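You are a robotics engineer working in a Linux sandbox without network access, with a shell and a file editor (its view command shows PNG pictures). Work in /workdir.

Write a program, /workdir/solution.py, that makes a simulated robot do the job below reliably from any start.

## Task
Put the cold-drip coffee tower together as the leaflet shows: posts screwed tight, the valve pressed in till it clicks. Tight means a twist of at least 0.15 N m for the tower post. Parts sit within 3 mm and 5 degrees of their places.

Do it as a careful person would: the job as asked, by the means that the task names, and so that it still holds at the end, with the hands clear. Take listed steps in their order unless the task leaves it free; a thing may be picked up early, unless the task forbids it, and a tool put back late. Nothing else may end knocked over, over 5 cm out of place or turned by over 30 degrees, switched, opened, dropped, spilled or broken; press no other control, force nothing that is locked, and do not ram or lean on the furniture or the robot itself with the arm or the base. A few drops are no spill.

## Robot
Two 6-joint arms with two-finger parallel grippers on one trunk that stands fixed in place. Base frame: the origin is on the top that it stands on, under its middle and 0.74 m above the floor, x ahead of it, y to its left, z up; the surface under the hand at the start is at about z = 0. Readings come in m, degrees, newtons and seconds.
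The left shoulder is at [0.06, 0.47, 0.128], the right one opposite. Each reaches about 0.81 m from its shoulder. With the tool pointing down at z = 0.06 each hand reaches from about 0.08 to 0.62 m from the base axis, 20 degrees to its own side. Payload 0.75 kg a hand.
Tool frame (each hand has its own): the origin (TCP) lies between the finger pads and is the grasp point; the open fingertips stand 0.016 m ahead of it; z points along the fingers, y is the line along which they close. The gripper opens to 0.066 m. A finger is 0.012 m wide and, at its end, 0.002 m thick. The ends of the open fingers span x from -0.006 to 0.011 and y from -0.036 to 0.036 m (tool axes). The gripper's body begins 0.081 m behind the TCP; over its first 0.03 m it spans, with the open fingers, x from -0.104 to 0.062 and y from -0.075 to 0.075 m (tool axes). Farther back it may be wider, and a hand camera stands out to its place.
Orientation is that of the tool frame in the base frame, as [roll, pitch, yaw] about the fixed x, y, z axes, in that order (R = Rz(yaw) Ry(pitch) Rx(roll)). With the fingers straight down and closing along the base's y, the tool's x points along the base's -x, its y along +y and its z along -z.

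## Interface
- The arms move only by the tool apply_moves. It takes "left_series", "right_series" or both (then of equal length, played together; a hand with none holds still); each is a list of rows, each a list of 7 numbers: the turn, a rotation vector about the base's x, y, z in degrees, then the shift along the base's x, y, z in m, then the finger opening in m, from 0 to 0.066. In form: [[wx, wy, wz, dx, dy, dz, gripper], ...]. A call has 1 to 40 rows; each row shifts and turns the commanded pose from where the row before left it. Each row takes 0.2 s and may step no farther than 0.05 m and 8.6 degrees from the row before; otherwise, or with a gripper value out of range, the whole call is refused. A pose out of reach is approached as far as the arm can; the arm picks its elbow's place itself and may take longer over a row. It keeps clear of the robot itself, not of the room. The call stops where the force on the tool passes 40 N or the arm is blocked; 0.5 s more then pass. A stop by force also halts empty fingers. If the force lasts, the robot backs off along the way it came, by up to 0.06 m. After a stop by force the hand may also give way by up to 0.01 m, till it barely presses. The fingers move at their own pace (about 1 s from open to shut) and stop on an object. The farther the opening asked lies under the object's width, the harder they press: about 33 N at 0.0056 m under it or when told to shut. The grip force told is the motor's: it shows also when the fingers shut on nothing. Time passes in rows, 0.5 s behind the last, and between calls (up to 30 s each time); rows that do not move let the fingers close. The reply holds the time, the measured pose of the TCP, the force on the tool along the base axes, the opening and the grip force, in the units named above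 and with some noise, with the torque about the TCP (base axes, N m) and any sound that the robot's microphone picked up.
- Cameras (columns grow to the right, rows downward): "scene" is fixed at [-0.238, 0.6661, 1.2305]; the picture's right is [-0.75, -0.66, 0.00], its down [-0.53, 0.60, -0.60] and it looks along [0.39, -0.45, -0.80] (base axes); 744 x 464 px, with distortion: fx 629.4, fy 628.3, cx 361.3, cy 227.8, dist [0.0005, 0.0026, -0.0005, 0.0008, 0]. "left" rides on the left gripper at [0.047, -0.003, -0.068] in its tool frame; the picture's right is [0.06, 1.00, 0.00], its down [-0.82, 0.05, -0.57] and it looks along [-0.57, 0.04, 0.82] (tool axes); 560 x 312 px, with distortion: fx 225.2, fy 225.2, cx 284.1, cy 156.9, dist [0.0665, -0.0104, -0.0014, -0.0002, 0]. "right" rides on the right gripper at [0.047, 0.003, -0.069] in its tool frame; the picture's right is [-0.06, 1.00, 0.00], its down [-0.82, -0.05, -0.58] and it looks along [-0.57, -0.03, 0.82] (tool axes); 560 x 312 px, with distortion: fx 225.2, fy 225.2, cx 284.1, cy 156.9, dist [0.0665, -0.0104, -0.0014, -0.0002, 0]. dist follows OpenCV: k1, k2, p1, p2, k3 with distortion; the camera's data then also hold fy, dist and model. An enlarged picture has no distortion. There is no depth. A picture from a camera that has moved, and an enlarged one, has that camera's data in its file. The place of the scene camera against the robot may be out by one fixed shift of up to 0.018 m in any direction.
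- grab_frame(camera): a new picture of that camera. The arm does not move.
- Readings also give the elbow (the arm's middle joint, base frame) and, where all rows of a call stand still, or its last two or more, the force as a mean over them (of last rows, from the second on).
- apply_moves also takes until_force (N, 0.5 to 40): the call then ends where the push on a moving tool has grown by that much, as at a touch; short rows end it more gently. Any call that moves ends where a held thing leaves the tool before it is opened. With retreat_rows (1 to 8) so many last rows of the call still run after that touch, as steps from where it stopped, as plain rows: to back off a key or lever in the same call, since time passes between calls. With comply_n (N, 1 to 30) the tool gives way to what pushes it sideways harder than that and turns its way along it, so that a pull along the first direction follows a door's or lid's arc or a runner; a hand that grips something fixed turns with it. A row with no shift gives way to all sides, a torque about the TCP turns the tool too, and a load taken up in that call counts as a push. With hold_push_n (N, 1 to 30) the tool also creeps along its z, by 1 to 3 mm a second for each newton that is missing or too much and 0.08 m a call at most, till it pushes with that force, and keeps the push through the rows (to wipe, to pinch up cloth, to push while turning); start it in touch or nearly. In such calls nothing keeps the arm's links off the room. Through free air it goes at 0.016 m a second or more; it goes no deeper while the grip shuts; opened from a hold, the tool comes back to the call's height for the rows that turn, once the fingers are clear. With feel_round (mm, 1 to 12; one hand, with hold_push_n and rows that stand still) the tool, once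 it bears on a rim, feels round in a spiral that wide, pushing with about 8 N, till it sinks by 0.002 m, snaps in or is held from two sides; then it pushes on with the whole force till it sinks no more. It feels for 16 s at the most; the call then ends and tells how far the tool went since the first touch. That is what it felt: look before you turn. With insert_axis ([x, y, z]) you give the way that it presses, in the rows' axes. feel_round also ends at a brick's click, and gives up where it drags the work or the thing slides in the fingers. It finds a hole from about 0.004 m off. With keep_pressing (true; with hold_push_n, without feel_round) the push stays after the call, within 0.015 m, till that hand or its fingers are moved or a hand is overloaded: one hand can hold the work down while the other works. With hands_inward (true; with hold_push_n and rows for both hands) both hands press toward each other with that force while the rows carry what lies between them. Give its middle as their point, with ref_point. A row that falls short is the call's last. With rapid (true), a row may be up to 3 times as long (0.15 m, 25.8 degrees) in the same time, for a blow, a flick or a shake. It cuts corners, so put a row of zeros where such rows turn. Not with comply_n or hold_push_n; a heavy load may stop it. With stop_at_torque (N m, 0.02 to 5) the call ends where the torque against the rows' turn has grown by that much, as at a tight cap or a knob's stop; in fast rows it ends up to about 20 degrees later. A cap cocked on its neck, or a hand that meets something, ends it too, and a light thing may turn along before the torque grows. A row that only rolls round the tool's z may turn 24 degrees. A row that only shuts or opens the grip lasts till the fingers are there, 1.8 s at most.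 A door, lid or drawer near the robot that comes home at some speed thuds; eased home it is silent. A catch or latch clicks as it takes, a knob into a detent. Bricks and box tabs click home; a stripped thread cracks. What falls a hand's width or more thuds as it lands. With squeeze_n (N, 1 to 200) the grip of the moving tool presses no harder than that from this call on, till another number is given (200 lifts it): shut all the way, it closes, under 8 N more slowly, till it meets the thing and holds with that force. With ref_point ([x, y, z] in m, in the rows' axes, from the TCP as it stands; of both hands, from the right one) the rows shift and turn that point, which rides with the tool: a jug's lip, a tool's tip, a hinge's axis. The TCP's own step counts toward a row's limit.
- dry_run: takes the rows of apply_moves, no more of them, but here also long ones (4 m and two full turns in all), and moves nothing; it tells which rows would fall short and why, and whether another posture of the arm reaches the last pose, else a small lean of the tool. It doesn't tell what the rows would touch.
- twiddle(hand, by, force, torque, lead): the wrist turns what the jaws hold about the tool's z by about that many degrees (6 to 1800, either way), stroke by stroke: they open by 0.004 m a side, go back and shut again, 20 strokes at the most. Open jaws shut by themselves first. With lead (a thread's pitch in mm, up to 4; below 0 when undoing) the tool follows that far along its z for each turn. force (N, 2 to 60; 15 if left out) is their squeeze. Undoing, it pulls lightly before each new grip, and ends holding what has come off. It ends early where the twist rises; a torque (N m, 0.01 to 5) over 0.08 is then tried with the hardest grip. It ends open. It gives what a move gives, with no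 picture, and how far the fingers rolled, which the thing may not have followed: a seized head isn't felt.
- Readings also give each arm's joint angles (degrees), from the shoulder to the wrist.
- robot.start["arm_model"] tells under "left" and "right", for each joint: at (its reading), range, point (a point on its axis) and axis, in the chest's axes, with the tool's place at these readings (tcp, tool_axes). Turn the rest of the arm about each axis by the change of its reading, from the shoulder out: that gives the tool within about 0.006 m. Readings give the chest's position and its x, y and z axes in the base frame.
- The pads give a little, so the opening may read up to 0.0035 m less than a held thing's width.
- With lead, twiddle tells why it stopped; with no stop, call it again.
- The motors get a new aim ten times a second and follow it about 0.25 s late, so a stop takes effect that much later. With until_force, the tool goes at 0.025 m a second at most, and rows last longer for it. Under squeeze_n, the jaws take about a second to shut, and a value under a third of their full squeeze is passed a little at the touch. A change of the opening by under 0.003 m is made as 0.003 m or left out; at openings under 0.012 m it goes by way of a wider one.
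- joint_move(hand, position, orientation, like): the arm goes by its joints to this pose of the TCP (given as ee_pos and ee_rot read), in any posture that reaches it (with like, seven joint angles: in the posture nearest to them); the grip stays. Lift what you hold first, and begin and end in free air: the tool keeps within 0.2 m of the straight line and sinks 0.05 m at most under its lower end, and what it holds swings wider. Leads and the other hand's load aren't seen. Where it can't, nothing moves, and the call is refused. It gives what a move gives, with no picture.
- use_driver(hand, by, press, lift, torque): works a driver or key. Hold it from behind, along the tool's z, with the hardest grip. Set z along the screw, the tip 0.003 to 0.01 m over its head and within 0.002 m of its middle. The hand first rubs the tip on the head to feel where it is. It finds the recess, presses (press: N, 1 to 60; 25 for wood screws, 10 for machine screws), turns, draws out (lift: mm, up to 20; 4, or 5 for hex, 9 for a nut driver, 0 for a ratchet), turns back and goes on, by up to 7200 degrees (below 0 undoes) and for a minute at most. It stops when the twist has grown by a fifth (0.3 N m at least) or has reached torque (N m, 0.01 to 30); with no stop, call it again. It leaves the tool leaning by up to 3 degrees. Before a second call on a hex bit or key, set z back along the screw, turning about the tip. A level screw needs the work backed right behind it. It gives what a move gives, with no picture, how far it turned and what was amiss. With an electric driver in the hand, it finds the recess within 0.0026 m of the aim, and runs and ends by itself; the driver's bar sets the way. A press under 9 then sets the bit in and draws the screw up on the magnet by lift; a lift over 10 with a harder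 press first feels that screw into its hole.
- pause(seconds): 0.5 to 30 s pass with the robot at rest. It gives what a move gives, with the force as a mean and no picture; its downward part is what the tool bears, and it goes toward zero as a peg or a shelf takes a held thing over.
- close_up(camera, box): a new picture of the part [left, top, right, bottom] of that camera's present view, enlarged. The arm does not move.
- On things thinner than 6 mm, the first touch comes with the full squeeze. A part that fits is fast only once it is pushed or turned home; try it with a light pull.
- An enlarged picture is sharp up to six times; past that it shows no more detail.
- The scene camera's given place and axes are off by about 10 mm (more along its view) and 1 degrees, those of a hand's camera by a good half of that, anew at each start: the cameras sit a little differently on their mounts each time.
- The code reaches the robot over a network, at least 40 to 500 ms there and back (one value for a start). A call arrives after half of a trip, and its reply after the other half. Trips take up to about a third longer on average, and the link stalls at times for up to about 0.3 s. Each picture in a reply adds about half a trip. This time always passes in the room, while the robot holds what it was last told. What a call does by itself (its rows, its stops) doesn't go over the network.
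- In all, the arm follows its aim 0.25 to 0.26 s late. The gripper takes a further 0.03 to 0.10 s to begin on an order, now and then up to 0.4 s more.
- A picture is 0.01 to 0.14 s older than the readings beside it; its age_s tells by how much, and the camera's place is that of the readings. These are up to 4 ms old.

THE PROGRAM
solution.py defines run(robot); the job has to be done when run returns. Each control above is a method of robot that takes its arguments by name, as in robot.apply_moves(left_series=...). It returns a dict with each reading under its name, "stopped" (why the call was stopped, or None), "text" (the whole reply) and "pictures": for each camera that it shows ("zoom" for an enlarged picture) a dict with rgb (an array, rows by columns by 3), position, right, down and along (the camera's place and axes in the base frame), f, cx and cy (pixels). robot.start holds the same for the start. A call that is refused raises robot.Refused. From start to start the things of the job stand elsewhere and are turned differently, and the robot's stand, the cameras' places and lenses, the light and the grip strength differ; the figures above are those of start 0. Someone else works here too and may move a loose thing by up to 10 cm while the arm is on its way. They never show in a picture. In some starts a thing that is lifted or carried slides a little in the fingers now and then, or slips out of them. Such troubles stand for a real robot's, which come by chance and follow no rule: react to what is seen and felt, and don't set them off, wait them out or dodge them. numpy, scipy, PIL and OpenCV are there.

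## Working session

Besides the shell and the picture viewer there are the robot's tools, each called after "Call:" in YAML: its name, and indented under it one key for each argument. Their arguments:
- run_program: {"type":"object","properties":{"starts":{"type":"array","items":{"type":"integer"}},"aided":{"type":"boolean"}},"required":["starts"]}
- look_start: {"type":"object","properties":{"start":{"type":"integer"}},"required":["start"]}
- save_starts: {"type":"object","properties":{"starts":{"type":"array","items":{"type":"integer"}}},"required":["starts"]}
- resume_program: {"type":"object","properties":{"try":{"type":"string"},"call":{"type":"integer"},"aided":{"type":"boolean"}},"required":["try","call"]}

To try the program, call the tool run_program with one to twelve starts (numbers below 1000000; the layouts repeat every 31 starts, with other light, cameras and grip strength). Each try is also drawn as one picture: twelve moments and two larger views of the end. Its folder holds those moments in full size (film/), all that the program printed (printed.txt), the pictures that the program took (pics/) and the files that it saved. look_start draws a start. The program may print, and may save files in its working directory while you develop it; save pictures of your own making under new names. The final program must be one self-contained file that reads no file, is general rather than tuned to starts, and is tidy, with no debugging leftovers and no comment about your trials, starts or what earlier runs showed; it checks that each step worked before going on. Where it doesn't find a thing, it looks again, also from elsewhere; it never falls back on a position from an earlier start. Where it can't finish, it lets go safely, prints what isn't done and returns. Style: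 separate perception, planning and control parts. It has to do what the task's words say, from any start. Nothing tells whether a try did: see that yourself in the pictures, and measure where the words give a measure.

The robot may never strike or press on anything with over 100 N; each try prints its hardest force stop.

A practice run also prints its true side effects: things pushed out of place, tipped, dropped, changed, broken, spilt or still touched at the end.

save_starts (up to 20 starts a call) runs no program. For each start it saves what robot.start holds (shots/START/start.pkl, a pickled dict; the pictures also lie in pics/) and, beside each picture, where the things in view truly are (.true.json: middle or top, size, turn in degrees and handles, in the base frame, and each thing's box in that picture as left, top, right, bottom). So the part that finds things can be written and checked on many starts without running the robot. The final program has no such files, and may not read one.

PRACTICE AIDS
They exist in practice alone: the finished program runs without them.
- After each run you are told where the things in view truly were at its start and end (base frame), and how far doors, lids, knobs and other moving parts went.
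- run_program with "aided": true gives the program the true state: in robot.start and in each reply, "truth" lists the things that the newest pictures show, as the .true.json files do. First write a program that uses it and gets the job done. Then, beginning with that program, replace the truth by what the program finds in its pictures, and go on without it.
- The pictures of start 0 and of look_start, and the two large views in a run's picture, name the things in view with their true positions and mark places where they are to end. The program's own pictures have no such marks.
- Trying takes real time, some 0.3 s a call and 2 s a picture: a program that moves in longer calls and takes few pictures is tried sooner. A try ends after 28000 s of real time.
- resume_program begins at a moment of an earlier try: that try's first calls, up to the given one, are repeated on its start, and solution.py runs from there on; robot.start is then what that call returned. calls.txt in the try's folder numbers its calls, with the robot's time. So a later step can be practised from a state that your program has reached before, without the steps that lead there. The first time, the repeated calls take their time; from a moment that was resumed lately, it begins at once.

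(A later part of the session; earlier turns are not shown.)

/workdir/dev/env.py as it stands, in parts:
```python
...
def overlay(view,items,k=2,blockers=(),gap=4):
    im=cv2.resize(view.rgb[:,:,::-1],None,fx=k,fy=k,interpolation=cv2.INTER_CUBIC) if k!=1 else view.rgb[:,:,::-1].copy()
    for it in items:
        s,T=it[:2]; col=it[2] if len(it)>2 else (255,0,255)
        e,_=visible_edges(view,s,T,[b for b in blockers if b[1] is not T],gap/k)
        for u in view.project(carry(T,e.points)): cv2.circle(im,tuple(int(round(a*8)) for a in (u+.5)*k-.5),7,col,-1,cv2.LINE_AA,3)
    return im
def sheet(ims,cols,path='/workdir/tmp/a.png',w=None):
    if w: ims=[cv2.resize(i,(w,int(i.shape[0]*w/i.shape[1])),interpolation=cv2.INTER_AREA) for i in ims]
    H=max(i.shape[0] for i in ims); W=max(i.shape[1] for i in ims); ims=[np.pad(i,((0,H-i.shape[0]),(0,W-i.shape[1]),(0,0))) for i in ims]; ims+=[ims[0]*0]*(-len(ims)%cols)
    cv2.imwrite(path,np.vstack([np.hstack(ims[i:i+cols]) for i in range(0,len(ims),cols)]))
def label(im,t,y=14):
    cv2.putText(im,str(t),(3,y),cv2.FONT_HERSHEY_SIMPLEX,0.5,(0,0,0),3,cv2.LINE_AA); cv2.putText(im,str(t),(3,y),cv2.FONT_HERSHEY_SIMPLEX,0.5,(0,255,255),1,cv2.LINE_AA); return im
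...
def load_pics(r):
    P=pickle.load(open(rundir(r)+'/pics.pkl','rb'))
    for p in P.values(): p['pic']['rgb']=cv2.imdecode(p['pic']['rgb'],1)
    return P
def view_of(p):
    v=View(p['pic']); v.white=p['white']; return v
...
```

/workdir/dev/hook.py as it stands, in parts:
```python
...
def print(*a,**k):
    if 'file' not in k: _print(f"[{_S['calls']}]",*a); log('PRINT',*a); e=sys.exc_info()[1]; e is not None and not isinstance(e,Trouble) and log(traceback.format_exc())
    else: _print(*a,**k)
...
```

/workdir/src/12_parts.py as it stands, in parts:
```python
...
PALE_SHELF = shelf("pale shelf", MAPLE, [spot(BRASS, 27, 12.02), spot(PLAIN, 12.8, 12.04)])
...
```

Call:
run_program:
  starts: [65,75,43,44,45,80,81,93,94,95]
  aided: true

```text
start 65: the program ran to its end; ended at 1632 s after 1047 calls; force stops 0; side effects: none; picture: runs/032_start65/film.png
truly, at the start (base frame, m): coffee tower base middle [0.433, -0.027, 0.073], turned 102.0 degrees; coffee carafe middle [0.453, 0.148, 0.036], turned -1.0 degrees; carafe funnel middle [0.14, 0.106, 0.01], turned -71.0 degrees; dark tower shelf middle [0.284, 0.335, 0.015], turned 96.0 degrees; pale tower shelf middle [0.454, 0.339, 0.018], turned -84.0 degrees; grounds cup middle [0.353, -0.353, 0.037], turned 128.0 degrees; filter stone middle [0.251, -0.07, 0.022], turned -107.0 degrees; sprinkler dish middle [0.476, -0.443, 0.01], turned 0.0 degrees; water flask middle [0.147, -0.304, 0.04], turned -57.0 degrees; flask lid middle [0.579, -0.144, 0.014], turned -157.0 degrees; tower post middle [0.117, -0.059, 0.05], turned -96.0 degrees; tower post middle [0.167, -0.137, 0.05], turned -99.0 degrees; tower post middle [0.248, -0.22, 0.05], turned -54.0 degrees; drip valve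 middle [0.341, -0.217, 0.02], turned -119.0 degrees; leaflet middle [0.641, 0.314, 0.133], turned -90.0 degrees
truly, at the end (base frame, m): coffee tower base middle [0.45, -0.024, 0.073], turned 100.0 degrees; coffee carafe middle [0.463, -0.022, 0.06], turned -5.0 degrees; dark tower shelf middle [0.438, -0.027, 0.13], turned 100.0 degrees; pale tower shelf middle [0.439, -0.026, 0.228], turned 100.0 degrees; grounds cup middle [0.463, -0.022, 0.155], turned -67.0 degrees; filter stone middle [0.463, -0.022, 0.161], turned -177.0 degrees; sprinkler dish middle [0.463, -0.022, 0.195], turned 58.0 degrees; water flask middle [0.464, -0.021, 0.279], turned 35.0 degrees; flask lid middle [0.462, -0.021, 0.326], turned 178.0 degrees; tower post middle [0.451, 0.049, 0.186], turned 40.0 degrees; tower post middle [0.402, -0.033, 0.186], turned -62.0 degrees; tower post middle [0.476, -0.093, 0.186], turned 19.0 degrees; drip valve middle [0.464, -0.022, 0.23], turned -97.0 degrees; leaflet middle [0.641, 0.314, 0.133], turned -90.0 degrees
[330] post: the left arm can't go straight on
[1047] The tower is built.
[1047] real 1761s, in calls 1612s, calls 1047, cwd /workdir/runs/032_start65

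start 75: the program ran to its end; ended at 2034 s after 1268 calls; force stops 0; side effects: none; picture: runs/032_start75/film.png
truly, at the start (base frame, m): coffee tower base middle [0.443, 0.052, 0.073], turned -178.0 degrees; coffee carafe middle [0.464, 0.194, 0.036], turned -59.0 degrees; carafe funnel middle [0.35, -0.111, 0.01], turned -62.0 degrees; dark tower shelf middle [0.228, 0.292, 0.018], turned -81.0 degrees; pale tower shelf middle [0.433, 0.415, 0.014], turned 165.0 degrees; grounds cup middle [0.646, -0.302, 0.037], turned -170.0 degrees; filter stone middle [0.284, 0.009, 0.022], turned -155.0 degrees; sprinkler dish middle [0.59, -0.093, 0.01], turned 175.0 degrees; water flask middle [0.232, -0.397, 0.04], turned -36.0 degrees; flask lid middle [0.34, -0.439, 0.014], turned -50.0 degrees; tower post middle [0.151, -0.088, 0.05], turned -52.0 degrees; tower post middle [0.367, -0.236, 0.05], turned -85.0 degrees; tower post middle [0.271, -0.19, 0.05], turned -119.0 degrees; drip valve middle [0.648, -0.202, 0.02], turned 24.0 degrees; leaflet middle [0.654, 0.29, 0.133], turned -90.0 degrees
truly, at the end (base frame, m): coffee tower base middle [0.445, 0.055, 0.073], turned -180.0 degrees; coffee carafe middle [0.445, 0.068, 0.06], turned 147.0 degrees; carafe funnel middle [0.444, 0.069, 0.099], turned -78.0 degrees; dark tower shelf middle [0.446, 0.042, 0.13], turned -180.0 degrees; pale tower shelf middle [0.445, 0.042, 0.228], turned -179.0 degrees; grounds cup middle [0.446, 0.068, 0.155], turned -115.0 degrees; filter stone middle [0.447, 0.067, 0.161], turned 82.0 degrees; sprinkler dish middle [0.446, 0.067, 0.195], turned -109.0 degrees; water flask middle [0.445, 0.067, 0.279], turned 81.0 degrees; flask lid middle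 [0.446, 0.066, 0.326], turned -97.0 degrees; tower post middle [0.517, 0.069, 0.186], turned -82.0 degrees; tower post middle [0.373, 0.067, 0.186], turned 78.0 degrees; tower post middle [0.445, 0.006, 0.186], turned -89.0 degrees; drip valve middle [0.445, 0.067, 0.23], turned 37.0 degrees
[944] sprinkler dish: the sprinkler dish is not where it was
[1268] The tower is built.
[1268] real 2160s, in calls 1976s, calls 1268, cwd /workdir/runs/032_start75

start 43: the program ran to its end; ended at 2154 s after 1172 calls; force stops 0; side effects: none; picture: runs/032_start43/film.png
truly, at the start (base frame, m): coffee tower base middle [0.418, 0.031, 0.073], turned 162.0 degrees; coffee carafe middle [0.23, 0.07, 0.036], turned -2.0 degrees; carafe funnel middle [0.228, -0.06, 0.01], turned -86.0 degrees; dark tower shelf middle [0.21, 0.323, 0.015], turned 150.0 degrees; pale tower shelf middle [0.475, 0.336, 0.017], turned 79.0 degrees; grounds cup middle [0.33, -0.486, 0.037], turned -17.0 degrees; filter stone middle [0.144, -0.355, 0.022], turned -152.0 degrees; sprinkler dish middle [0.361, -0.351, 0.01], turned 99.0 degrees; water flask middle [0.329, -0.131, 0.04], turned 53.0 degrees; flask lid middle [0.574, -0.408, 0.014], turned 69.0 degrees; tower post middle [0.187, -0.185, 0.05], turned -75.0 degrees; tower post middle [0.284, -0.231, 0.05], turned -121.0 degrees; tower post middle [0.162, -0.242, 0.05], turned -102.0 degrees; drip valve middle [0.516, -0.233, 0.02], turned 34.0 degrees
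truly, at the end (base frame, m): coffee tower base middle [0.424, 0.037, 0.073], turned 152.0 degrees; coffee carafe middle [0.43, 0.048, 0.06], turned 30.0 degrees; carafe funnel middle [0.429, 0.048, 0.099], turned -53.0 degrees; dark tower shelf middle [0.418, 0.026, 0.13], turned 152.0 degrees; pale tower shelf middle [0.419, 0.026, 0.228], turned 152.0 degrees; grounds cup middle [0.431, 0.049, 0.155], turned 3.0 degrees; filter stone middle [0.43, 0.049, 0.161], turned -65.0 degrees; sprinkler dish middle [0.431, 0.049, 0.195], turned -157.0 degrees; water flask middle [0.431, 0.048, 0.279], turned 60.0 degrees; flask lid middle [0.43, 0.048, 0.326], turned -176.0 degrees; tower post middle [0.401, -0.006, 0.186], turned 25.0 degrees; tower post middle [0.367, 0.082, 0.186], turned -179.0 degrees; drip valve middle [0.431, 0.049, 0.23], turned -55.0 degrees
[146] post: forced drop
[720] filter stone: forced drop
[931] valve: forced drop
[1117] lid: forced drop
[1172] The tower is built.
[1172] real 2154s, in calls 1916s, calls 1172, cwd /workdir/runs/032_start43

start 44: the program ran to its end; ended at 2649 s after 1352 calls; force stops 0; side effects: none; picture: runs/032_start44/film.png
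truly, at the start (base frame, m): coffee tower base middle [0.443, 0.052, 0.073], turned -178.0 degrees; coffee carafe middle [0.464, 0.194, 0.036], turned -59.0 degrees; carafe funnel middle [0.35, -0.111, 0.01], turned -62.0 degrees; dark tower shelf middle [0.228, 0.292, 0.018], turned -81.0 degrees; pale tower shelf middle [0.433, 0.415, 0.014], turned 165.0 degrees; grounds cup middle [0.646, -0.302, 0.037], turned -170.0 degrees; filter stone middle [0.284, 0.009, 0.022], turned -155.0 degrees; sprinkler dish middle [0.59, -0.093, 0.01], turned 175.0 degrees; water flask middle [0.232, -0.397, 0.04], turned -36.0 degrees; flask lid middle [0.34, -0.439, 0.014], turned -50.0 degrees; tower post middle [0.151, -0.088, 0.05], turned -53.0 degrees; tower post middle [0.367, -0.236, 0.05], turned -85.0 degrees; tower post middle [0.271, -0.19, 0.05], turned -119.0 degrees; drip valve middle [0.648, -0.202, 0.02], turned 24.0 degrees; leaflet middle [0.654, 0.29, 0.133], turned -90.0 degrees
truly, at the end (base frame, m): coffee tower base middle [0.441, 0.05, 0.073], turned -171.0 degrees; coffee carafe middle [0.44, 0.062, 0.06], turned -53.0 degrees; carafe funnel middle [0.439, 0.063, 0.099], turned -41.0 degrees; dark tower shelf middle [0.443, 0.038, 0.13], turned -171.0 degrees; pale tower shelf middle [0.444, 0.038, 0.228], turned -171.0 degrees; grounds cup middle [0.44, 0.063, 0.155], turned -107.0 degrees; filter stone middle [0.44, 0.064, 0.161], turned 144.0 degrees; sprinkler dish middle [0.44, 0.063, 0.195], turned 176.0 degrees; water flask middle [0.44, 0.063, 0.279], turned -100.0 degrees; flask lid middle [0.44, 0.062, 0.326], turned 91.0 degrees; tower post middle [0.51, 0.074, 0.186], turned 66.0 degrees; tower post middle [0.368, 0.052, 0.186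], turned 45.0 degrees; tower post middle [0.448, 0.002, 0.186], turned -97.0 degrees; drip valve middle [0.44, 0.063, 0.23], turned 39.0 degrees
[84] funnel: forced drop
[434] post: the post doesn't get tight
[942] cup: forced drop
[1255] flask: forced drop
[1352] The tower is built.
[1352] real 2644s, in calls 2427s, calls 1352, cwd /workdir/runs/032_start44

start 45: the program ran to its end; ended at 1106 s after 575 calls; force stops 0; side effects: none; picture: runs/032_start45/film.png
truly, at the start (base frame, m): coffee tower base middle [0.237, -0.08, 0.073], turned -88.0 degrees; coffee carafe middle [0.366, 0.122, 0.036], turned -28.0 degrees; carafe funnel middle [0.383, -0.121, 0.01], turned 171.0 degrees; dark tower shelf middle [0.163, 0.237, 0.013], turned 82.0 degrees; pale tower shelf middle [0.363, 0.321, 0.018], turned -85.0 degrees; grounds cup middle [0.306, -0.309, 0.037], turned 179.0 degrees; filter stone middle [0.219, -0.338, 0.022], turned 166.0 degrees; sprinkler dish middle [0.515, -0.432, 0.01], turned 110.0 degrees; water flask middle [0.498, -0.212, 0.04], turned -59.0 degrees; flask lid middle [0.287, -0.429, 0.014], turned -59.0 degrees; tower post middle [0.108, -0.15, 0.05], turned -105.0 degrees; tower post middle [0.195, -0.244, 0.05], turned -106.0 degrees; tower post middle [0.206, -0.406, 0.05], turned -55.0 degrees; drip valve middle [0.606, -0.209, 0.02], turned 130.0 degrees; leaflet middle [0.591, 0.178, 0.133], turned -86.0 degrees
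truly, at the end (base frame, m): coffee tower base middle [0.237, -0.08, 0.073], turned -88.0 degrees; coffee carafe middle [0.223, -0.08, 0.06], turned 99.0 degrees; carafe funnel middle [0.223, -0.08, 0.099], turned -133.0 degrees; dark tower shelf middle [0.248, -0.08, 0.13], turned -88.0 degrees; pale tower shelf middle [0.363, 0.321, 0.018], turned -85.0 degrees; grounds cup middle [0.306, -0.309, 0.037], turned 179.0 degrees; filter stone middle [0.219, -0.338, 0.022], turned 166.0 degrees; sprinkler dish middle [0.515, -0.432, 0.01], turned 110.0 degrees; water flask middle [0.498, -0.212, 0.04], turned -59.0 degrees; flask lid middle [0.287, -0.429, 0.014], turned -59.0 degrees; tower post middle [0.144, -0.099, 0.011], turned -162.0 degrees; tower post middle [0.286, -0.078, 0.186], turned -152.0 degrees; tower post middle [0.221, -0.008, 0.186], turned 42.0 degrees; drip valve middle [0.606, -0.209, 0.02], turned 130.0 degrees
[50] carafe: forced drop
[193] post: forced drop
[430] post: no hand can bring the post to its place
[441] post: no hand can bring the post to its place
[452] post: no hand can bring the post to its place
[463] post: no hand can bring the post to its place
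[474] post: no hand can bring the post to its place
[485] post: no hand can bring the post to its place
[496] post: no hand can bring the post to its place
[507] post: no hand can bring the post to its place
[518] post: no hand can bring the post to its place
[529] post: no hand can bring the post to its place
[540] post: no hand can bring the post to its place
[551] post: no hand can bring the post to its place
[562] post: no hand can bring the post to its place
[573] post: no hand can bring the post to its place
[573] Stopped: the post could not be put in its place.
[575] Not done: post, cup, filter stone, sprinkler dish, pale shelf, valve, flask, lid.
[575] real 1125s, in calls 868s, calls 575, cwd /workdir/runs/032_start45

start 80: the program ran to its end; ended at 1233 s after 807 calls; force stops 0; side effects: none; picture: runs/032_start80/film.png
truly, at the start (base frame, m): coffee tower base middle [0.324, -0.035, 0.073], turned 98.0 degrees; coffee carafe middle [0.373, 0.165, 0.036], turned 50.0 degrees; carafe funnel middle [0.131, 0.159, 0.01], turned 159.0 degrees; dark tower shelf middle [0.28, 0.433, 0.009], turned 93.0 degrees; pale tower shelf middle [0.419, 0.341, 0.018], turned -93.0 degrees; grounds cup middle [0.312, -0.324, 0.037], turned 168.0 degrees; filter stone middle [0.168, -0.203, 0.022], turned -129.0 degrees; sprinkler dish middle [0.374, -0.471, 0.01], turned -1.0 degrees; water flask middle [0.522, -0.012, 0.04], turned -157.0 degrees; flask lid middle [0.459, -0.49, 0.014], turned 157.0 degrees; tower post middle [0.339, -0.238, 0.05], turned -56.0 degrees; tower post middle [0.383, -0.317, 0.05], turned -51.0 degrees; tower post middle [0.262, -0.239, 0.05], turned -84.0 degrees; drip valve middle [0.543, -0.374, 0.02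], turned 103.0 degrees
truly, at the end (base frame, m): coffee tower base middle [0.324, -0.036, 0.073], turned 98.0 degrees; coffee carafe middle [0.337, -0.034, 0.06], turned -65.0 degrees; carafe funnel middle [0.337, -0.033, 0.099], turned -21.0 degrees; dark tower shelf middle [0.312, -0.037, 0.13], turned 98.0 degrees; pale tower shelf middle [0.362, -0.03, 0.228], turned -82.0 degrees; grounds cup middle [0.337, -0.034, 0.155], turned -146.0 degrees; filter stone middle [0.337, -0.033, 0.161], turned -141.0 degrees; sprinkler dish middle [0.337, -0.033, 0.195], turned -158.0 degrees; water flask middle [0.337, -0.033, 0.279], turned -151.0 degrees; flask lid middle [0.336, -0.034, 0.326], turned -75.0 degrees; tower post middle [0.348, -0.105, 0.186], turned 32.0 degrees; tower post middle [0.276, -0.043, 0.186], turned 41.0 degrees; tower post middle [0.327, 0.037, 0.186], turned 30.0 degrees; drip valve middle [0.337, -0.034, 0.23], turned -24.0 degrees; leaflet middle [0.654, 0.29, 0.133], turned -90.0 degrees
[576] sprinkler dish: the sprinkler dish is not where it was
[807] The tower is built.
[807] real 1302s, in calls 1153s, calls 807, cwd /workdir/runs/032_start80

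start 81: the program ran to its end; ended at 1572 s after 865 calls; force stops 0; side effects: none; picture: runs/032_start81/film.png
truly, at the start (base frame, m): coffee tower base middle [0.379, -0.069, 0.073], turned -45.0 degrees; coffee carafe middle [0.4, 0.117, 0.036], turned 63.0 degrees; carafe funnel middle [0.167, 0.039, 0.01], turned 62.0 degrees; dark tower shelf middle [0.209, 0.325, 0.017], turned 20.0 degrees; pale tower shelf middle [0.473, 0.333, 0.017], turned 83.0 degrees; grounds cup middle [0.542, -0.124, 0.037], turned -84.0 degrees; filter stone middle [0.224, -0.323, 0.022], turned -79.0 degrees; sprinkler dish middle [0.265, -0.46, 0.01], turned -180.0 degrees; water flask middle [0.189, -0.15, 0.04], turned 53.0 degrees; flask lid middle [0.644, -0.308, 0.014], turned -158.0 degrees; tower post middle [0.331, -0.223, 0.05], turned -76.0 degrees; tower post middle [0.293, -0.363, 0.05], turned -66.0 degrees; tower post middle [0.37, -0.418, 0.05], turned -127.0 degrees; leaflet middle [0.654, 0.24, 0.133], turned -90.0 degrees
truly, at the end (base frame, m): coffee tower base middle [0.376, -0.071, 0.073], turned -44.0 degrees; coffee carafe middle [0.367, -0.08, 0.06], turned 66.0 degrees; dark tower shelf middle [0.385, -0.064, 0.13], turned -44.0 degrees; pale tower shelf middle [0.385, -0.062, 0.228], turned -44.0 degrees; sprinkler dish middle [0.367, -0.08, 0.195], turned 13.0 degrees; water flask middle [0.367, -0.081, 0.279], turned 110.0 degrees; flask lid middle [0.368, -0.081, 0.326], turned -105.0 degrees; tower post middle [0.41, -0.036, 0.186], turned 34.0 degrees; tower post middle [0.315, -0.03, 0.186], turned -118.0 degrees; drip valve middle [0.367, -0.08, 0.23], turned 3.0 degrees; leaflet middle [0.654, 0.24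, 0.133], turned -90.0 degrees
[865] The tower is built.
[865] real 1602s, in calls 1449s, calls 865, cwd /workdir/runs/032_start81

start 93: the program ran to its end; ended at 1465 s after 781 calls; force stops 0; side effects: none; picture: runs/032_start93/film.png
truly, at the start (base frame, m): coffee tower base middle [0.187, -0.078, 0.073], turned 87.0 degrees; coffee carafe middle [0.338, 0.053, 0.036], turned 118.0 degrees; carafe funnel middle [0.009, 0.15, 0.01], turned -9.0 degrees; dark tower shelf middle [0.23, 0.29, 0.018], turned -90.0 degrees; pale tower shelf middle [0.368, 0.373, 0.015], turned 77.0 degrees; grounds cup middle [0.511, -0.364, 0.037], turned -118.0 degrees; filter stone middle [0.26, -0.37, 0.022], turned -27.0 degrees; sprinkler dish middle [0.423, -0.497, 0.01], turned -168.0 degrees; water flask middle [0.219, -0.476, 0.04], turned -95.0 degrees; flask lid middle [0.509, -0.139, 0.014], turned 76.0 degrees; tower post middle [0.105, -0.206, 0.05], turned -84.0 degrees; tower post middle [0.284, -0.24, 0.05], turned -70.0 degrees; tower post middle [0.164, -0.241, 0.05], turned -111.0 degrees; drip valve middle [0.403, -0.062, 0.02], turned 23.0 degrees; leaflet middle [0.556, 0.289, 0.133], turned -91.0 degrees
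truly, at the end (base frame, m): coffee tower base middle [0.183, -0.078, 0.073], turned 87.0 degrees; coffee carafe middle [0.196, -0.08, 0.06], turned 152.0 degrees; carafe funnel middle [0.196, -0.079, 0.099], turned 159.0 degrees; dark tower shelf middle [0.171, -0.077, 0.13], turned 87.0 degrees; pale tower shelf middle [0.172, -0.078, 0.228], turned 87.0 degrees; grounds cup middle [0.196, -0.079, 0.155], turned -117.0 degrees; filter stone middle [0.196, -0.078, 0.161], turned 143.0 degrees; sprinkler dish middle [0.197, -0.079, 0.195], turned -127.0 degrees; water flask middle [0.196, -0.08, 0.279], turned 127.0 degrees; flask lid middle [0.196, -0.079, 0.326], turned 119.0 degrees; tower post middle [0.193, -0.151, 0.186], turned 41.0 degrees; tower post middle [0.2, -0.007, 0.186], turned 74.0 degrees; tower post middle [0.135, -0.076, 0.186], turned 17.0 degrees; drip valve middle [0.197, -0.079, 0.23], turned 40.0 degrees; leaflet middle [0.556, 0.289, 0.133], turned -91.0 degrees
[153] post: stopped in row 6 (right hand): the held thing left the tool; the commanded pose is now the measured one
[393] post: the post is not where it was
[781] The tower is built.
[781] real 1489s, in calls 1322s, calls 781, cwd /workdir/runs/032_start93

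start 94: the program ran to its end; ended at 1574 s after 824 calls; force stops 0; side effects: none; picture: runs/032_start94/film.png
truly, at the start (base frame, m): coffee tower base middle [0.306, -0.016, 0.073], turned 9.0 degrees; coffee carafe middle [0.458, 0.222, 0.036], turned -108.0 degrees; carafe funnel middle [0.332, 0.155, 0.01], turned 102.0 degrees; dark tower shelf middle [0.18, 0.261, 0.006], turned 110.0 degrees; pale tower shelf middle [0.433, 0.439, 0.017], turned 81.0 degrees; filter stone middle [0.529, 0.043, 0.022], turned 13.0 degrees; sprinkler dish middle [0.318, -0.249, 0.01], turned 133.0 degrees; water flask middle [0.292, -0.395, 0.04], turned 123.0 degrees; flask lid middle [0.639, -0.052, 0.014], turned -160.0 degrees; tower post middle [0.306, -0.175, 0.05], turned -69.0 degrees; tower post middle [0.213, -0.134, 0.05], turned -108.0 degrees; tower post middle [0.153, -0.24, 0.05], turned -76.0 degrees; drip valve middle [0.527, -0.406, 0.02], turned -52.0 degrees; leaflet middle [0.654, 0.325, 0.133], turned -89.0 degrees
truly, at the end (base frame, m): coffee tower base middle [0.307, -0.016, 0.073], turned 8.0 degrees; coffee carafe middle [0.308, -0.03, 0.06], turned -29.0 degrees; carafe funnel middle [0.308, -0.03, 0.099], turned 54.0 degrees; dark tower shelf middle [0.306, -0.005, 0.13], turned 8.0 degrees; pale tower shelf middle [0.305, -0.005, 0.228], turned 8.0 degrees; grounds cup middle [0.309, -0.03, 0.155], turned 91.0 degrees; filter stone middle [0.31, -0.03, 0.161], turned -9.0 degrees; sprinkler dish middle [0.309, -0.03, 0.195], turned 19.0 degrees; water flask middle [0.308, -0.03, 0.279], turned -57.0 degrees; flask lid middle [0.309, -0.03, 0.326], turned -97.0 degrees; tower post middle [0.38, -0.02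, 0.186], turned 20.0 degrees; tower post middle [0.3, 0.032, 0.186], turned -16.0 degrees; tower post middle [0.237, -0.039, 0.186], turned -70.0 degrees; drip valve middle [0.309, -0.03, 0.23], turned 35.0 degrees
[824] The tower is built.
[824] real 1580s, in calls 1439s, calls 824, cwd /workdir/runs/032_start94

start 95: the program ran to its end; ended at 1429 s after 819 calls; force stops 0; side effects: none; picture: runs/032_start95/film.png
truly, at the start (base frame, m): coffee tower base middle [0.231, 0.12, 0.073], turned -15.0 degrees; coffee carafe middle [0.423, 0.159, 0.036], turned -18.0 degrees; carafe funnel middle [0.191, -0.125, 0.01], turned 72.0 degrees; dark tower shelf middle [0.25, 0.33, 0.015], turned -48.0 degrees; pale tower shelf middle [0.444, 0.385, 0.016], turned 104.0 degrees; grounds cup middle [0.492, -0.346, 0.037], turned -32.0 degrees; filter stone middle [0.536, -0.028, 0.022], turned 91.0 degrees; sprinkler dish middle [0.169, -0.273, 0.01], turned 37.0 degrees; water flask middle [0.524, -0.197, 0.042], turned -120.0 degrees; flask lid middle [0.383, -0.498, 0.014], turned 111.0 degrees; tower post middle [0.366, -0.228, 0.05], turned -59.0 degrees; tower post middle [0.252, -0.214, 0.05], turned -53.0 degrees; tower post middle [0.309, -0.379, 0.05], turned -109.0 degrees; drip valve middle [0.39, 0.033, 0.02], turned 139.0 degrees
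truly, at the end (base frame, m): coffee tower base middle [0.232, 0.123, 0.073], turned -13.0 degrees; coffee carafe middle [0.229, 0.111, 0.06], turned -164.0 degrees; carafe funnel middle [0.229, 0.11, 0.099], turned -33.0 degrees; dark tower shelf middle [0.235, 0.134, 0.13], turned -13.0 degrees; pale tower shelf middle [0.234, 0.135, 0.228], turned -13.0 degrees; grounds cup middle [0.228, 0.111, 0.155], turned 55.0 degrees; filter stone middle [0.229, 0.111, 0.161], turned 102.0 degrees; sprinkler dish middle [0.228, 0.11, 0.195], turned 101.0 degrees; water flask middle [0.228, 0.11, 0.279], turned -53.0 degrees; flask lid middle [0.228, 0.109, 0.326], turned -147.0 degrees; tower post middle [0.159, 0.127, 0.186], turned -151.0 degrees; tower post middle [0.243, 0.171, 0.186], turned -32.0 degrees; tower post middle [0.299, 0.094, 0.186], turned -67.0 degrees; drip valve middle [0.228, 0.11, 0.23], turned -66.0 degrees
[606] pale shelf: stopped in row 6 (left hand): the held thing left the tool; the commanded pose is now the measured one
[763] lid: stopped in row 12 (right hand): the held thing left the tool; the commanded pose is now the measured one
[819] The tower is built.
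[819] real 1483s, in calls 1299s, calls 819, cwd /workdir/runs/032_start95
```

```bash
cd /workdir && grep -n "pale s" runs/032_start80/log.txt | sed -E 's/(shot [a-z]+ f[0-9]+).*(pale s:[^,|]*).*/\1 \2/' | cut -c1-130 | awk 'NR<=22'; echo ...; awk -F'[][ ]' '$2>=620 && $2<=690' runs/032_start80/log.txt | grep -vE "glide|travel|grip" | cut -c1-210 | head -60
```

```text
1:[8 12s 22] find; lost: ['leaflet', 'rack', 'block', 'carafe', 'funnel', 'dark shelf', 'post', 'post', 'post', 'cup', 'filter sto
2:[8 12s 59] find; lost: ['rack', 'pale shelf']
54:[33 89s 120]       pale shelf [369.1 345.6  17.3] err[-49.9   4.6  -0.7] tilt 0.4/0
168:[109 220s 239]    shot left f367 pale s:Y 0.59/0.59/6 
171:[111 223s 241]    shot left f290 pale s:Y 0.57/0.59/5 
174:[114 226s 244]    shot left f256 pale s:Y 0.65/0.58/3 
179:[118 232s 248]    shot left f237 pale s:Y 0.95/0.46/1 
190:[125 244s 261]    shot right f582 pale s:Y 0.73/0.67/2
238:[158 297s 310]    shot right f321 pale s:Y 0.58/0.71/3 
241:[160 299s 312]    shot right f321 pale s:N 0.62/0.60/51
258:[172 314s 328]    shot right f321 pale s:? 0.55/0.50
263:[175 317s 332]    shot right f319 pale s:Y 0.58/0.65/2 
279:[186 331s 349]    shot right f319 pale s:N 0.65/0.63/54 
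284:[189 334s 352]    shot right f318 pale s:Y 0.65/0.88/2 
300:[200 347s 368]    shot right f318 pale s:Y 0.64/0.71/7 
306:[204 354s 374]    shot right f491 pale s:Y 0.77/0.32/7
327:[218 379s 392]    shot left f394 pale s:? 0.13/0.13 
350:[237 410s 424]    shot left f413 pale s:? 0.27/0.09 
842:[602 940s 977]    shot right f475 pale s:? 0.53/0.40
881:[629 974s 1019] STATE step 9 pale shelf
884:[630 980s 1023]   take left pale shelf 8 (26, 0) lean 20 yaw 180
887:[633 985s 1026]    shot left f394 pale s:Y 0.59/0.85/0 
...
[620 965s 1008]   lowered to -0.0
[621 965s 1009]    shot right f475 0.3s sprink:Y 0.96/0.98/0, dark s:? 0.64/0.06, post:? 0.92/0.14, filter:? 0.09/0.12, flask:Y 0.78/0.27/13, cup:? 0.89/0.12 | err[-0.6  1.2 -0.1] tilt 0.1/0
[621 965s 1009]   in hand [0.5 0.1 0.3] [-0.3  1.2  0.1]
[621 965s 1009]    takes True [ 0.6  0.8 -0.1] [ 0.1 -0.1  0. ] drop 0.0
[625 970s 1015]   CENTRED sprinkler dish goal-axis [ 0.1 -0.2] est-axis [  0.1   0.1 188.4]
[628 974s 1018]    shot right f488 0.3s sprink:Y 0.92/0.95/1, dark s:? 0.91/0.14, post:Y 0.93/0.44/3, filter:? 0.16/0.07, flask:Y 0.85/0.52/14, cup:? 0.95/0.10 | err[-1.7  1.3  0. ] tilt 0.2/0
[629 974s 1019]    shot scene f3297 0.3s sprink:Y 0.85/0.97/3, dark s:? 0.75/0.18, post:Y 0.87/0.73/4, post:Y 0.87/0.51/1, post:Y 0.85/0.90/1, filter:Y 0.59/0.83/8, valve:? 1.00/0.24, cup:? 0.89/0.14 | err[-1.6
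[629 974s 1019]    takes True [-0.5  1.   0.1] [ 0.1 -0.1 -0. ] drop 0
[629 974s 1019]   CHECK sprinkler dish True [-0.4  0.8  0. ] [ 0.1 -0.1 -0. ]
[629 974s 1019] STATE step 9 pale shelf
[629 974s 1020]   errand 1.4 left 20 direct
[630 980s 1023]   take left pale shelf 8 (26, 0) lean 20 yaw 180
[633 985s 1026]    shot left f394 0.1s pale s:Y 0.59/0.85/0 | err[-48.7   3.8   0.9] tilt 0.7/0
[633 985s 1026]    fingers True 0.87 14
[635 988s 1028]    shot left f316 0.1s pale s:Y 0.63/0.76/0 | err[-48.7   3.9   0.1] tilt 0.5/0
[638 991s 1030]    shot left f283 0.0s pale s:Y 0.67/0.69/3 | err[-48.7   3.8   0.2] tilt 0.3/0
[640 994s 1032]   taken, opening 0.0542
[642 996s 1035]    shot left f263 0.5s pale s:Y 0.75/0.68/0, base:Y 0.76/0.56/2, flask:Y 0.62/0.34/8 | err[-49.3   3.8  -0.3] tilt 0.2/0
[642 996s 1035]   in hand [-0.6 -0.   0.8] [ 0.  -0.1 -0.7]
[644 1002s 1041]    shot left f263 0.3s pale s:Y 0.79/0.68/0, post:Y 0.87/0.59/11, flask:Y 0.87/0.45/7 | err[-51.4  -5.5   0.5] tilt 0.3/1
[644 1002s 1041]   in hand [-0.6  0.   0.8] [ 0.1 -0.  -0.7]
[646 1004s 1044]    shot left f263 0.3s pale s:Y 0.79/0.68/0, dark s:? 0.91/0.06, post:Y 0.90/0.47/2, flask:Y 0.83/0.52/2 | err[-50.3  -5.7   0.3] tilt 0.1/0
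[646 1004s 1044]   in hand [-0.6  0.   0.8] [-0.  -0.1 -0.7]
[647 1004s 1046]    shot scene f1357 0.7s base:Y 0.59/0.54/1, pale s:Y 0.67/0.62/2, dark s:Y 0.75/0.38/3, post:Y 0.94/0.27/3, post:Y 0.80/0.80/2, filter:Y 0.64/0.73/3, valve:? 1.00/0.12, funnel:Y 0.94/0.33/3, s
[647 1004s 1046]   look on err[-50.4  -5.7   0.2] tilt 0.0/0
[649 1009s 1050]    shot right f572 0.2s pale s:Y 0.63/0.89/4, post:? 0.88/0.17, post:Y 0.81/0.31/1, post:Y 0.67/0.34/1, sprink:Y 0.90/0.65/3 | err[-1.3  1.9 -0.1] tilt 0.1/0
[650 1014s 1054]   LOOKED ON err[-50.8  -5.6   0.4] tilt 0.2/0 support err[-1.3  1.9 -0.1] tilt 0.1/0
[650 1014s 1054]    verify True  err[-1.3  1.9 -0.1] tilt 0.1/0
[660 1025s 1071]   lowered to 0.5
[661 1025s 1072]    shot left f263 0.3s pale s:Y 0.76/0.63/0, dark s:? 0.79/0.07, post:Y 0.95/0.33/1, valve:? 0.05/0.21, flask:Y 0.84/0.51/20 | err[-51.4  -5.8   0.2] tilt 0.2/0
[661 1025s 1072]   in hand [-0.6  0.   0.7] [ 0.1  0.9 -0.7]
[661 1025s 1072]    takes True [-0.5 -0.1  0.3] [ 0.3  0.1 -0.1] drop 0.0
[664 1029s 1077]    shot left f354 0.2s pale s:Y 0.60/0.76/0, post:Y 0.84/0.50/5, valve:Y 0.90/1.00/6, lid:Y 1.00/0.31/1 | err[-51.2  -5.8  -0. ] tilt 0.0/0
[665 1029s 1078]    shot scene f3297 0.3s pale s:Y 0.56/0.78/1, post:? 0.92/0.23, post:Y 0.86/0.35/2, valve:? 1.00/0.07, sprink:Y 0.77/0.43/4, lid:Y 0.92/0.44/7, cup:? 0.97/0.08 | err[-51.2  -5.8  -0.1] tilt 0.
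[665 1029s 1078]    takes True [-0.3 -0.1  0.1] [ 0.1 -0.  -0.1] drop 0
[665 1029s 1078]   CHECK pale shelf True [-0.3 -0.   0.1] [ 0.1 -0.  -0.1]
[665 1029s 1078] STATE step 10 valve
[665 1029s 1078]   errand 1.4 right -20 direct
[666 1035s 1081]   take right valve 33 (0, 0) lean -20 yaw 315
[669 1040s 1084]    shot right f598 0.2s valve:Y 0.87/1.00/0 | err[-2.   0.9 -0. ] tilt 0.0/0
[669 1040s 1084]    fingers True 0.86 2
[671 1043s 1086]    shot right f598 0.1s valve:Y 0.91/1.00/1 | err[-1.9  0.7  0. ] tilt 0.0/0
[674 1046s 1088]    shot right f577 0.0s valve:Y 0.92/1.00/1 | err[-2.   0.7  0. ] tilt 0.0/0
[676 1050s 1091]   taken, opening 0.047
[678 1051s 1093]    shot right f511 0.2s valve:Y 0.88/0.97/0 | err[-1.8  0.2  0.5] tilt 0.4/0
[678 1051s 1093]   in hand [ 0.4  0.1 -0.9] [-0.2 -0.2 -0.1]
[680 1060s 1103]    shot right f507 0.3s valve:Y 0.88/0.97/0, base:? 0.75/0.07, pale s:Y 0.62/0.26/1 | err[-1.6  1.8 -0.6] tilt 0.5/0
[680 1060s 1103]   in hand [ 0.4  0.1 -0.8] [-0.3 -0.2 -0.1]
[682 1062s 1105]    shot right f507 0.3s valve:Y 0.86/0.97/0, base:? 0.81/0.05, pale s:? 0.57/0.23 | err[-1.2  1.3  0.2] tilt 0.8/1
[682 1062s 1105]   in hand [ 0.4  0.1 -0.9] [-0.3 -0.2 -0.1]
[683 1062s 1106]    shot scene f3297 0.2s pale s:Y 0.60/0.91/2, valve:Y 0.82/0.59/1, post:? 1.00/0.17, post:? 0.95/0.23, post:Y 0.87/0.29/2, sprink:Y 0.77/0.47/1, lid:Y 0.94/0.44/6, cup:? 0.96/0.06 | err[-1.3  
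[683 1062s 1107]   look on err[-1.3  1.2  0.2] tilt 0.8/1
[685 1067s 1111]    shot left f533 0.2s pale s:Y 0.63/0.78/1, valve:Y 0.87/0.66/11, post:? 0.96/0.24, sprink:? 0.70/0.06, lid:? 0.26/0.43 | err[-51.1  -5.8  -0.3] tilt 0.1/0
[686 1071s 1115]   LOOKED ON err[-0.9  1.6 -0.5] tilt 0.9/1 support err[-51.1  -5.8  -0.3] tilt 0.1/0
[686 1071s 1115]    verify True  err[-1.4  2.  -0.1] tilt 0.0/0
```

View /workdir/runs/032_start80/film.png

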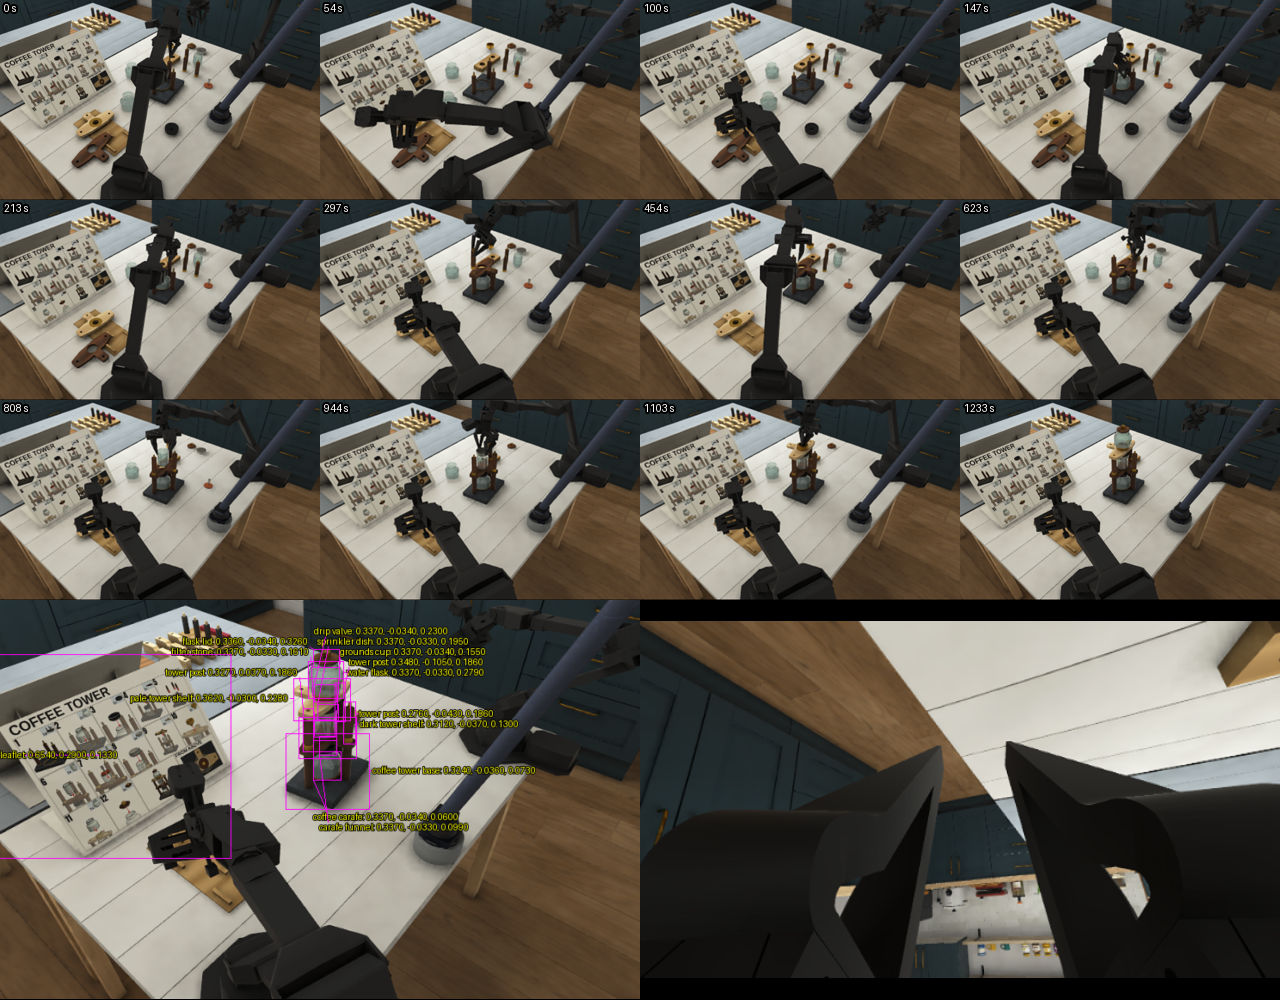

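```bash
cd /workdir && sed -n 1,60p runs/032_start80/log.txt | grep -vE "travel|fingers" | cut -c1-250 | head -24; python3 - <<'EOF'
exec(open('/workdir/dev/env.py').read())
P=load_pics('032_start80')
ims=[]
for k in sorted(P):
    if k<=33:
        o=[o for o in P[k]['obs'] if o['shape']=='pale shelf']
        print(k,P[k]['name'],[(x['verdict'],round(x['support'],2)) for x in o])
        if o or k==8:
            v=view_of(P[k]); im=overlay(v,[(PALE_SHELF,o[-1]['pose'])] if o else [],k=1)
            ims.append(label(cv2.resize(im,(640,int(640*im.shape[0]/im.shape[1])),interpolation=cv2.INTER_AREA),k))
sheet(ims,2)
EOF
```

```text
[8 12s 22] find; lost: ['leaflet', 'rack', 'block', 'carafe', 'funnel', 'dark shelf', 'post', 'post', 'post', 'cup', 'filter stone', 'sprinkler dish', 'pale shelf', 'valve', 'flask', 'lid']
[8 12s 59] find; lost: ['rack', 'pale shelf']
[10 29s 69]    shot left f231 1.0s base:Y 0.88/0.81/12, post:Y 0.92/1.00/3, post:Y 0.88/0.84/2, filter:Y 0.92/0.73/0, flask:Y 0.83/0.60/2, cup:Y 0.85/0.78/17 | err[10.7  6.1  0. ] tilt 0.0/0
[12 34s 72]    shot left f231 0.2s base:Y 0.89/0.96/4, post:Y 0.93/1.00/1, post:Y 0.89/0.68/0, post:Y 0.93/1.00/1, filter:Y 0.98/0.76/4, cup:? 0.91/0.22 | err[11.1  8.4  0. ] tilt 0.0/0
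[14 40s 77]    shot left f231 0.1s base:Y 0.90/1.00/2, post:Y 0.94/1.00/2, post:Y 0.90/0.92/1, carafe:Y 0.80/0.68/9, flask:Y 0.90/1.00/6, cup:Y 0.89/1.00/17 | err[10.9  9.6  0. ] tilt 0.0/0
[16 44s 80]    shot left f231 0.4s base:Y 0.88/1.00/11, dark s:Y 0.84/0.28/6, post:Y 0.89/1.00/6, post:Y 0.70/1.00/1, post:Y 0.90/0.75/2, funnel:Y 0.83/1.00/4, carafe:Y 0.99/0.38/12, flask:Y 0.95/1.00/3, cup:Y 0.77/0.87/7 | err[ 6.6  5.4 -0. ] tilt 0
[18 49s 83]    shot left f231 0.1s base:Y 0.81/1.00/1, post:Y 0.91/1.00/2, post:Y 0.84/1.00/1, post:Y 0.81/0.73/1, funnel:Y 0.75/0.83/11, carafe:Y 0.91/1.00/3, flask:Y 0.95/1.00/6 | err[ 8.   5.9 -0. ] tilt 0.1/0
[20 54s 87]    shot left f231 0.0s dark s:Y 0.94/0.96/8 | err[ 8.5  6.  -0. ] tilt 0.1/0
[23 62s 92]    shot right f231 0.8s base:Y 0.91/0.94/6, dark s:Y 0.93/0.46/5, funnel:Y 0.77/0.89/4, carafe:Y 0.80/0.94/17, flask:Y 0.86/0.41/4 | err[-2.1  2.2 -0. ] tilt 0.1/0
[25 67s 96]    shot right f231 0.2s base:Y 0.86/0.91/5, post:Y 0.95/0.76/5, carafe:Y 0.87/0.88/8, flask:Y 0.84/1.00/10 | err[ 1.2  1.9 -0.1] tilt 0.1/0
[27 73s 100]    shot right f231 0.4s base:Y 0.92/0.97/4, post:Y 0.95/0.62/0, post:Y 0.91/0.91/1, carafe:Y 0.81/0.76/5 | err[-0.6  2.1 -0.1] tilt 0.1/0
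[29 79s 105]    shot right f231 0.2s base:Y 0.88/0.89/4, dark s:Y 0.85/1.00/8, post:Y 1.00/0.41/2, post:? 0.95/0.24, post:Y 0.90/1.00/3, filter:Y 0.97/1.00/15, carafe:Y 0.87/0.88/3, flask:Y 0.84/0.38/3, cup:Y 0.74/1.00/12 | err[-1.8  2.1 -0.1] tilt 0
[31 84s 108]    shot right f231 0.4s base:Y 0.86/0.99/5, dark s:Y 0.81/1.00/13, post:Y 0.92/1.00/1, post:Y 0.93/1.00/0, post:Y 0.91/0.82/4, filter:Y 0.95/1.00/11, valve:Y 0.92/1.00/5, carafe:Y 0.92/0.72/3, flask:Y 0.95/1.00/4, cup:Y 0.81/1.00/31 | er
[33 89s 112]    shot right f231 0.1s post:Y 0.84/1.00/1, valve:Y 0.81/0.75/3, sprink:Y 0.86/1.00/1, lid:Y 0.89/1.00/3 | err[-1.4  1.8 -0.2] tilt 0.1/0
[33 89s 120] find; lost: []
[33 89s 120]       base [322.6 -33.2  72.8] err[-1.4  1.8 -0.2] tilt 0.1/0
[33 89s 120]       leaflet [636.2 284.8 132.4] 
[33 89s 120]       rack [348.9 342.1   5.9] 
[33 89s 120]       block [ 452.4 -229.5   13.1] 
[33 89s 120]       carafe [372.4 166.7  36.3] err[-0.6  1.7  0.3] tilt 0.1/0
[33 89s 120]       funnel [129.5 162.1   9.8] err[-1.5  3.1 -0.2] tilt 0.0/0
[33 89s 120]       dark shelf [280.5 435.2   8.7] err[ 0.5  2.2 -0.3] tilt 1.7/2
[33 89s 120]       post [ 259.5 -238.1   49.8] err[-2.5  0.9 -0.2] tilt 0.1/0
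[33 89s 120]       post [ 336.6 -237.4   49.8] err[-2.4  0.6 -0.2] tilt 0.0/0
8 scene [(None, 0.92)]
10 left []
12 left []
14 left []
16 left [(True, 0.69)]
18 left [(True, 0.75)]
20 left [(True, 0.76)]
23 right [(True, 0.7)]
25 right [(True, 0.92)]
27 right [(True, 0.86)]
29 right [(True, 0.67)]
31 right [(True, 0.66)]
33 right []
```

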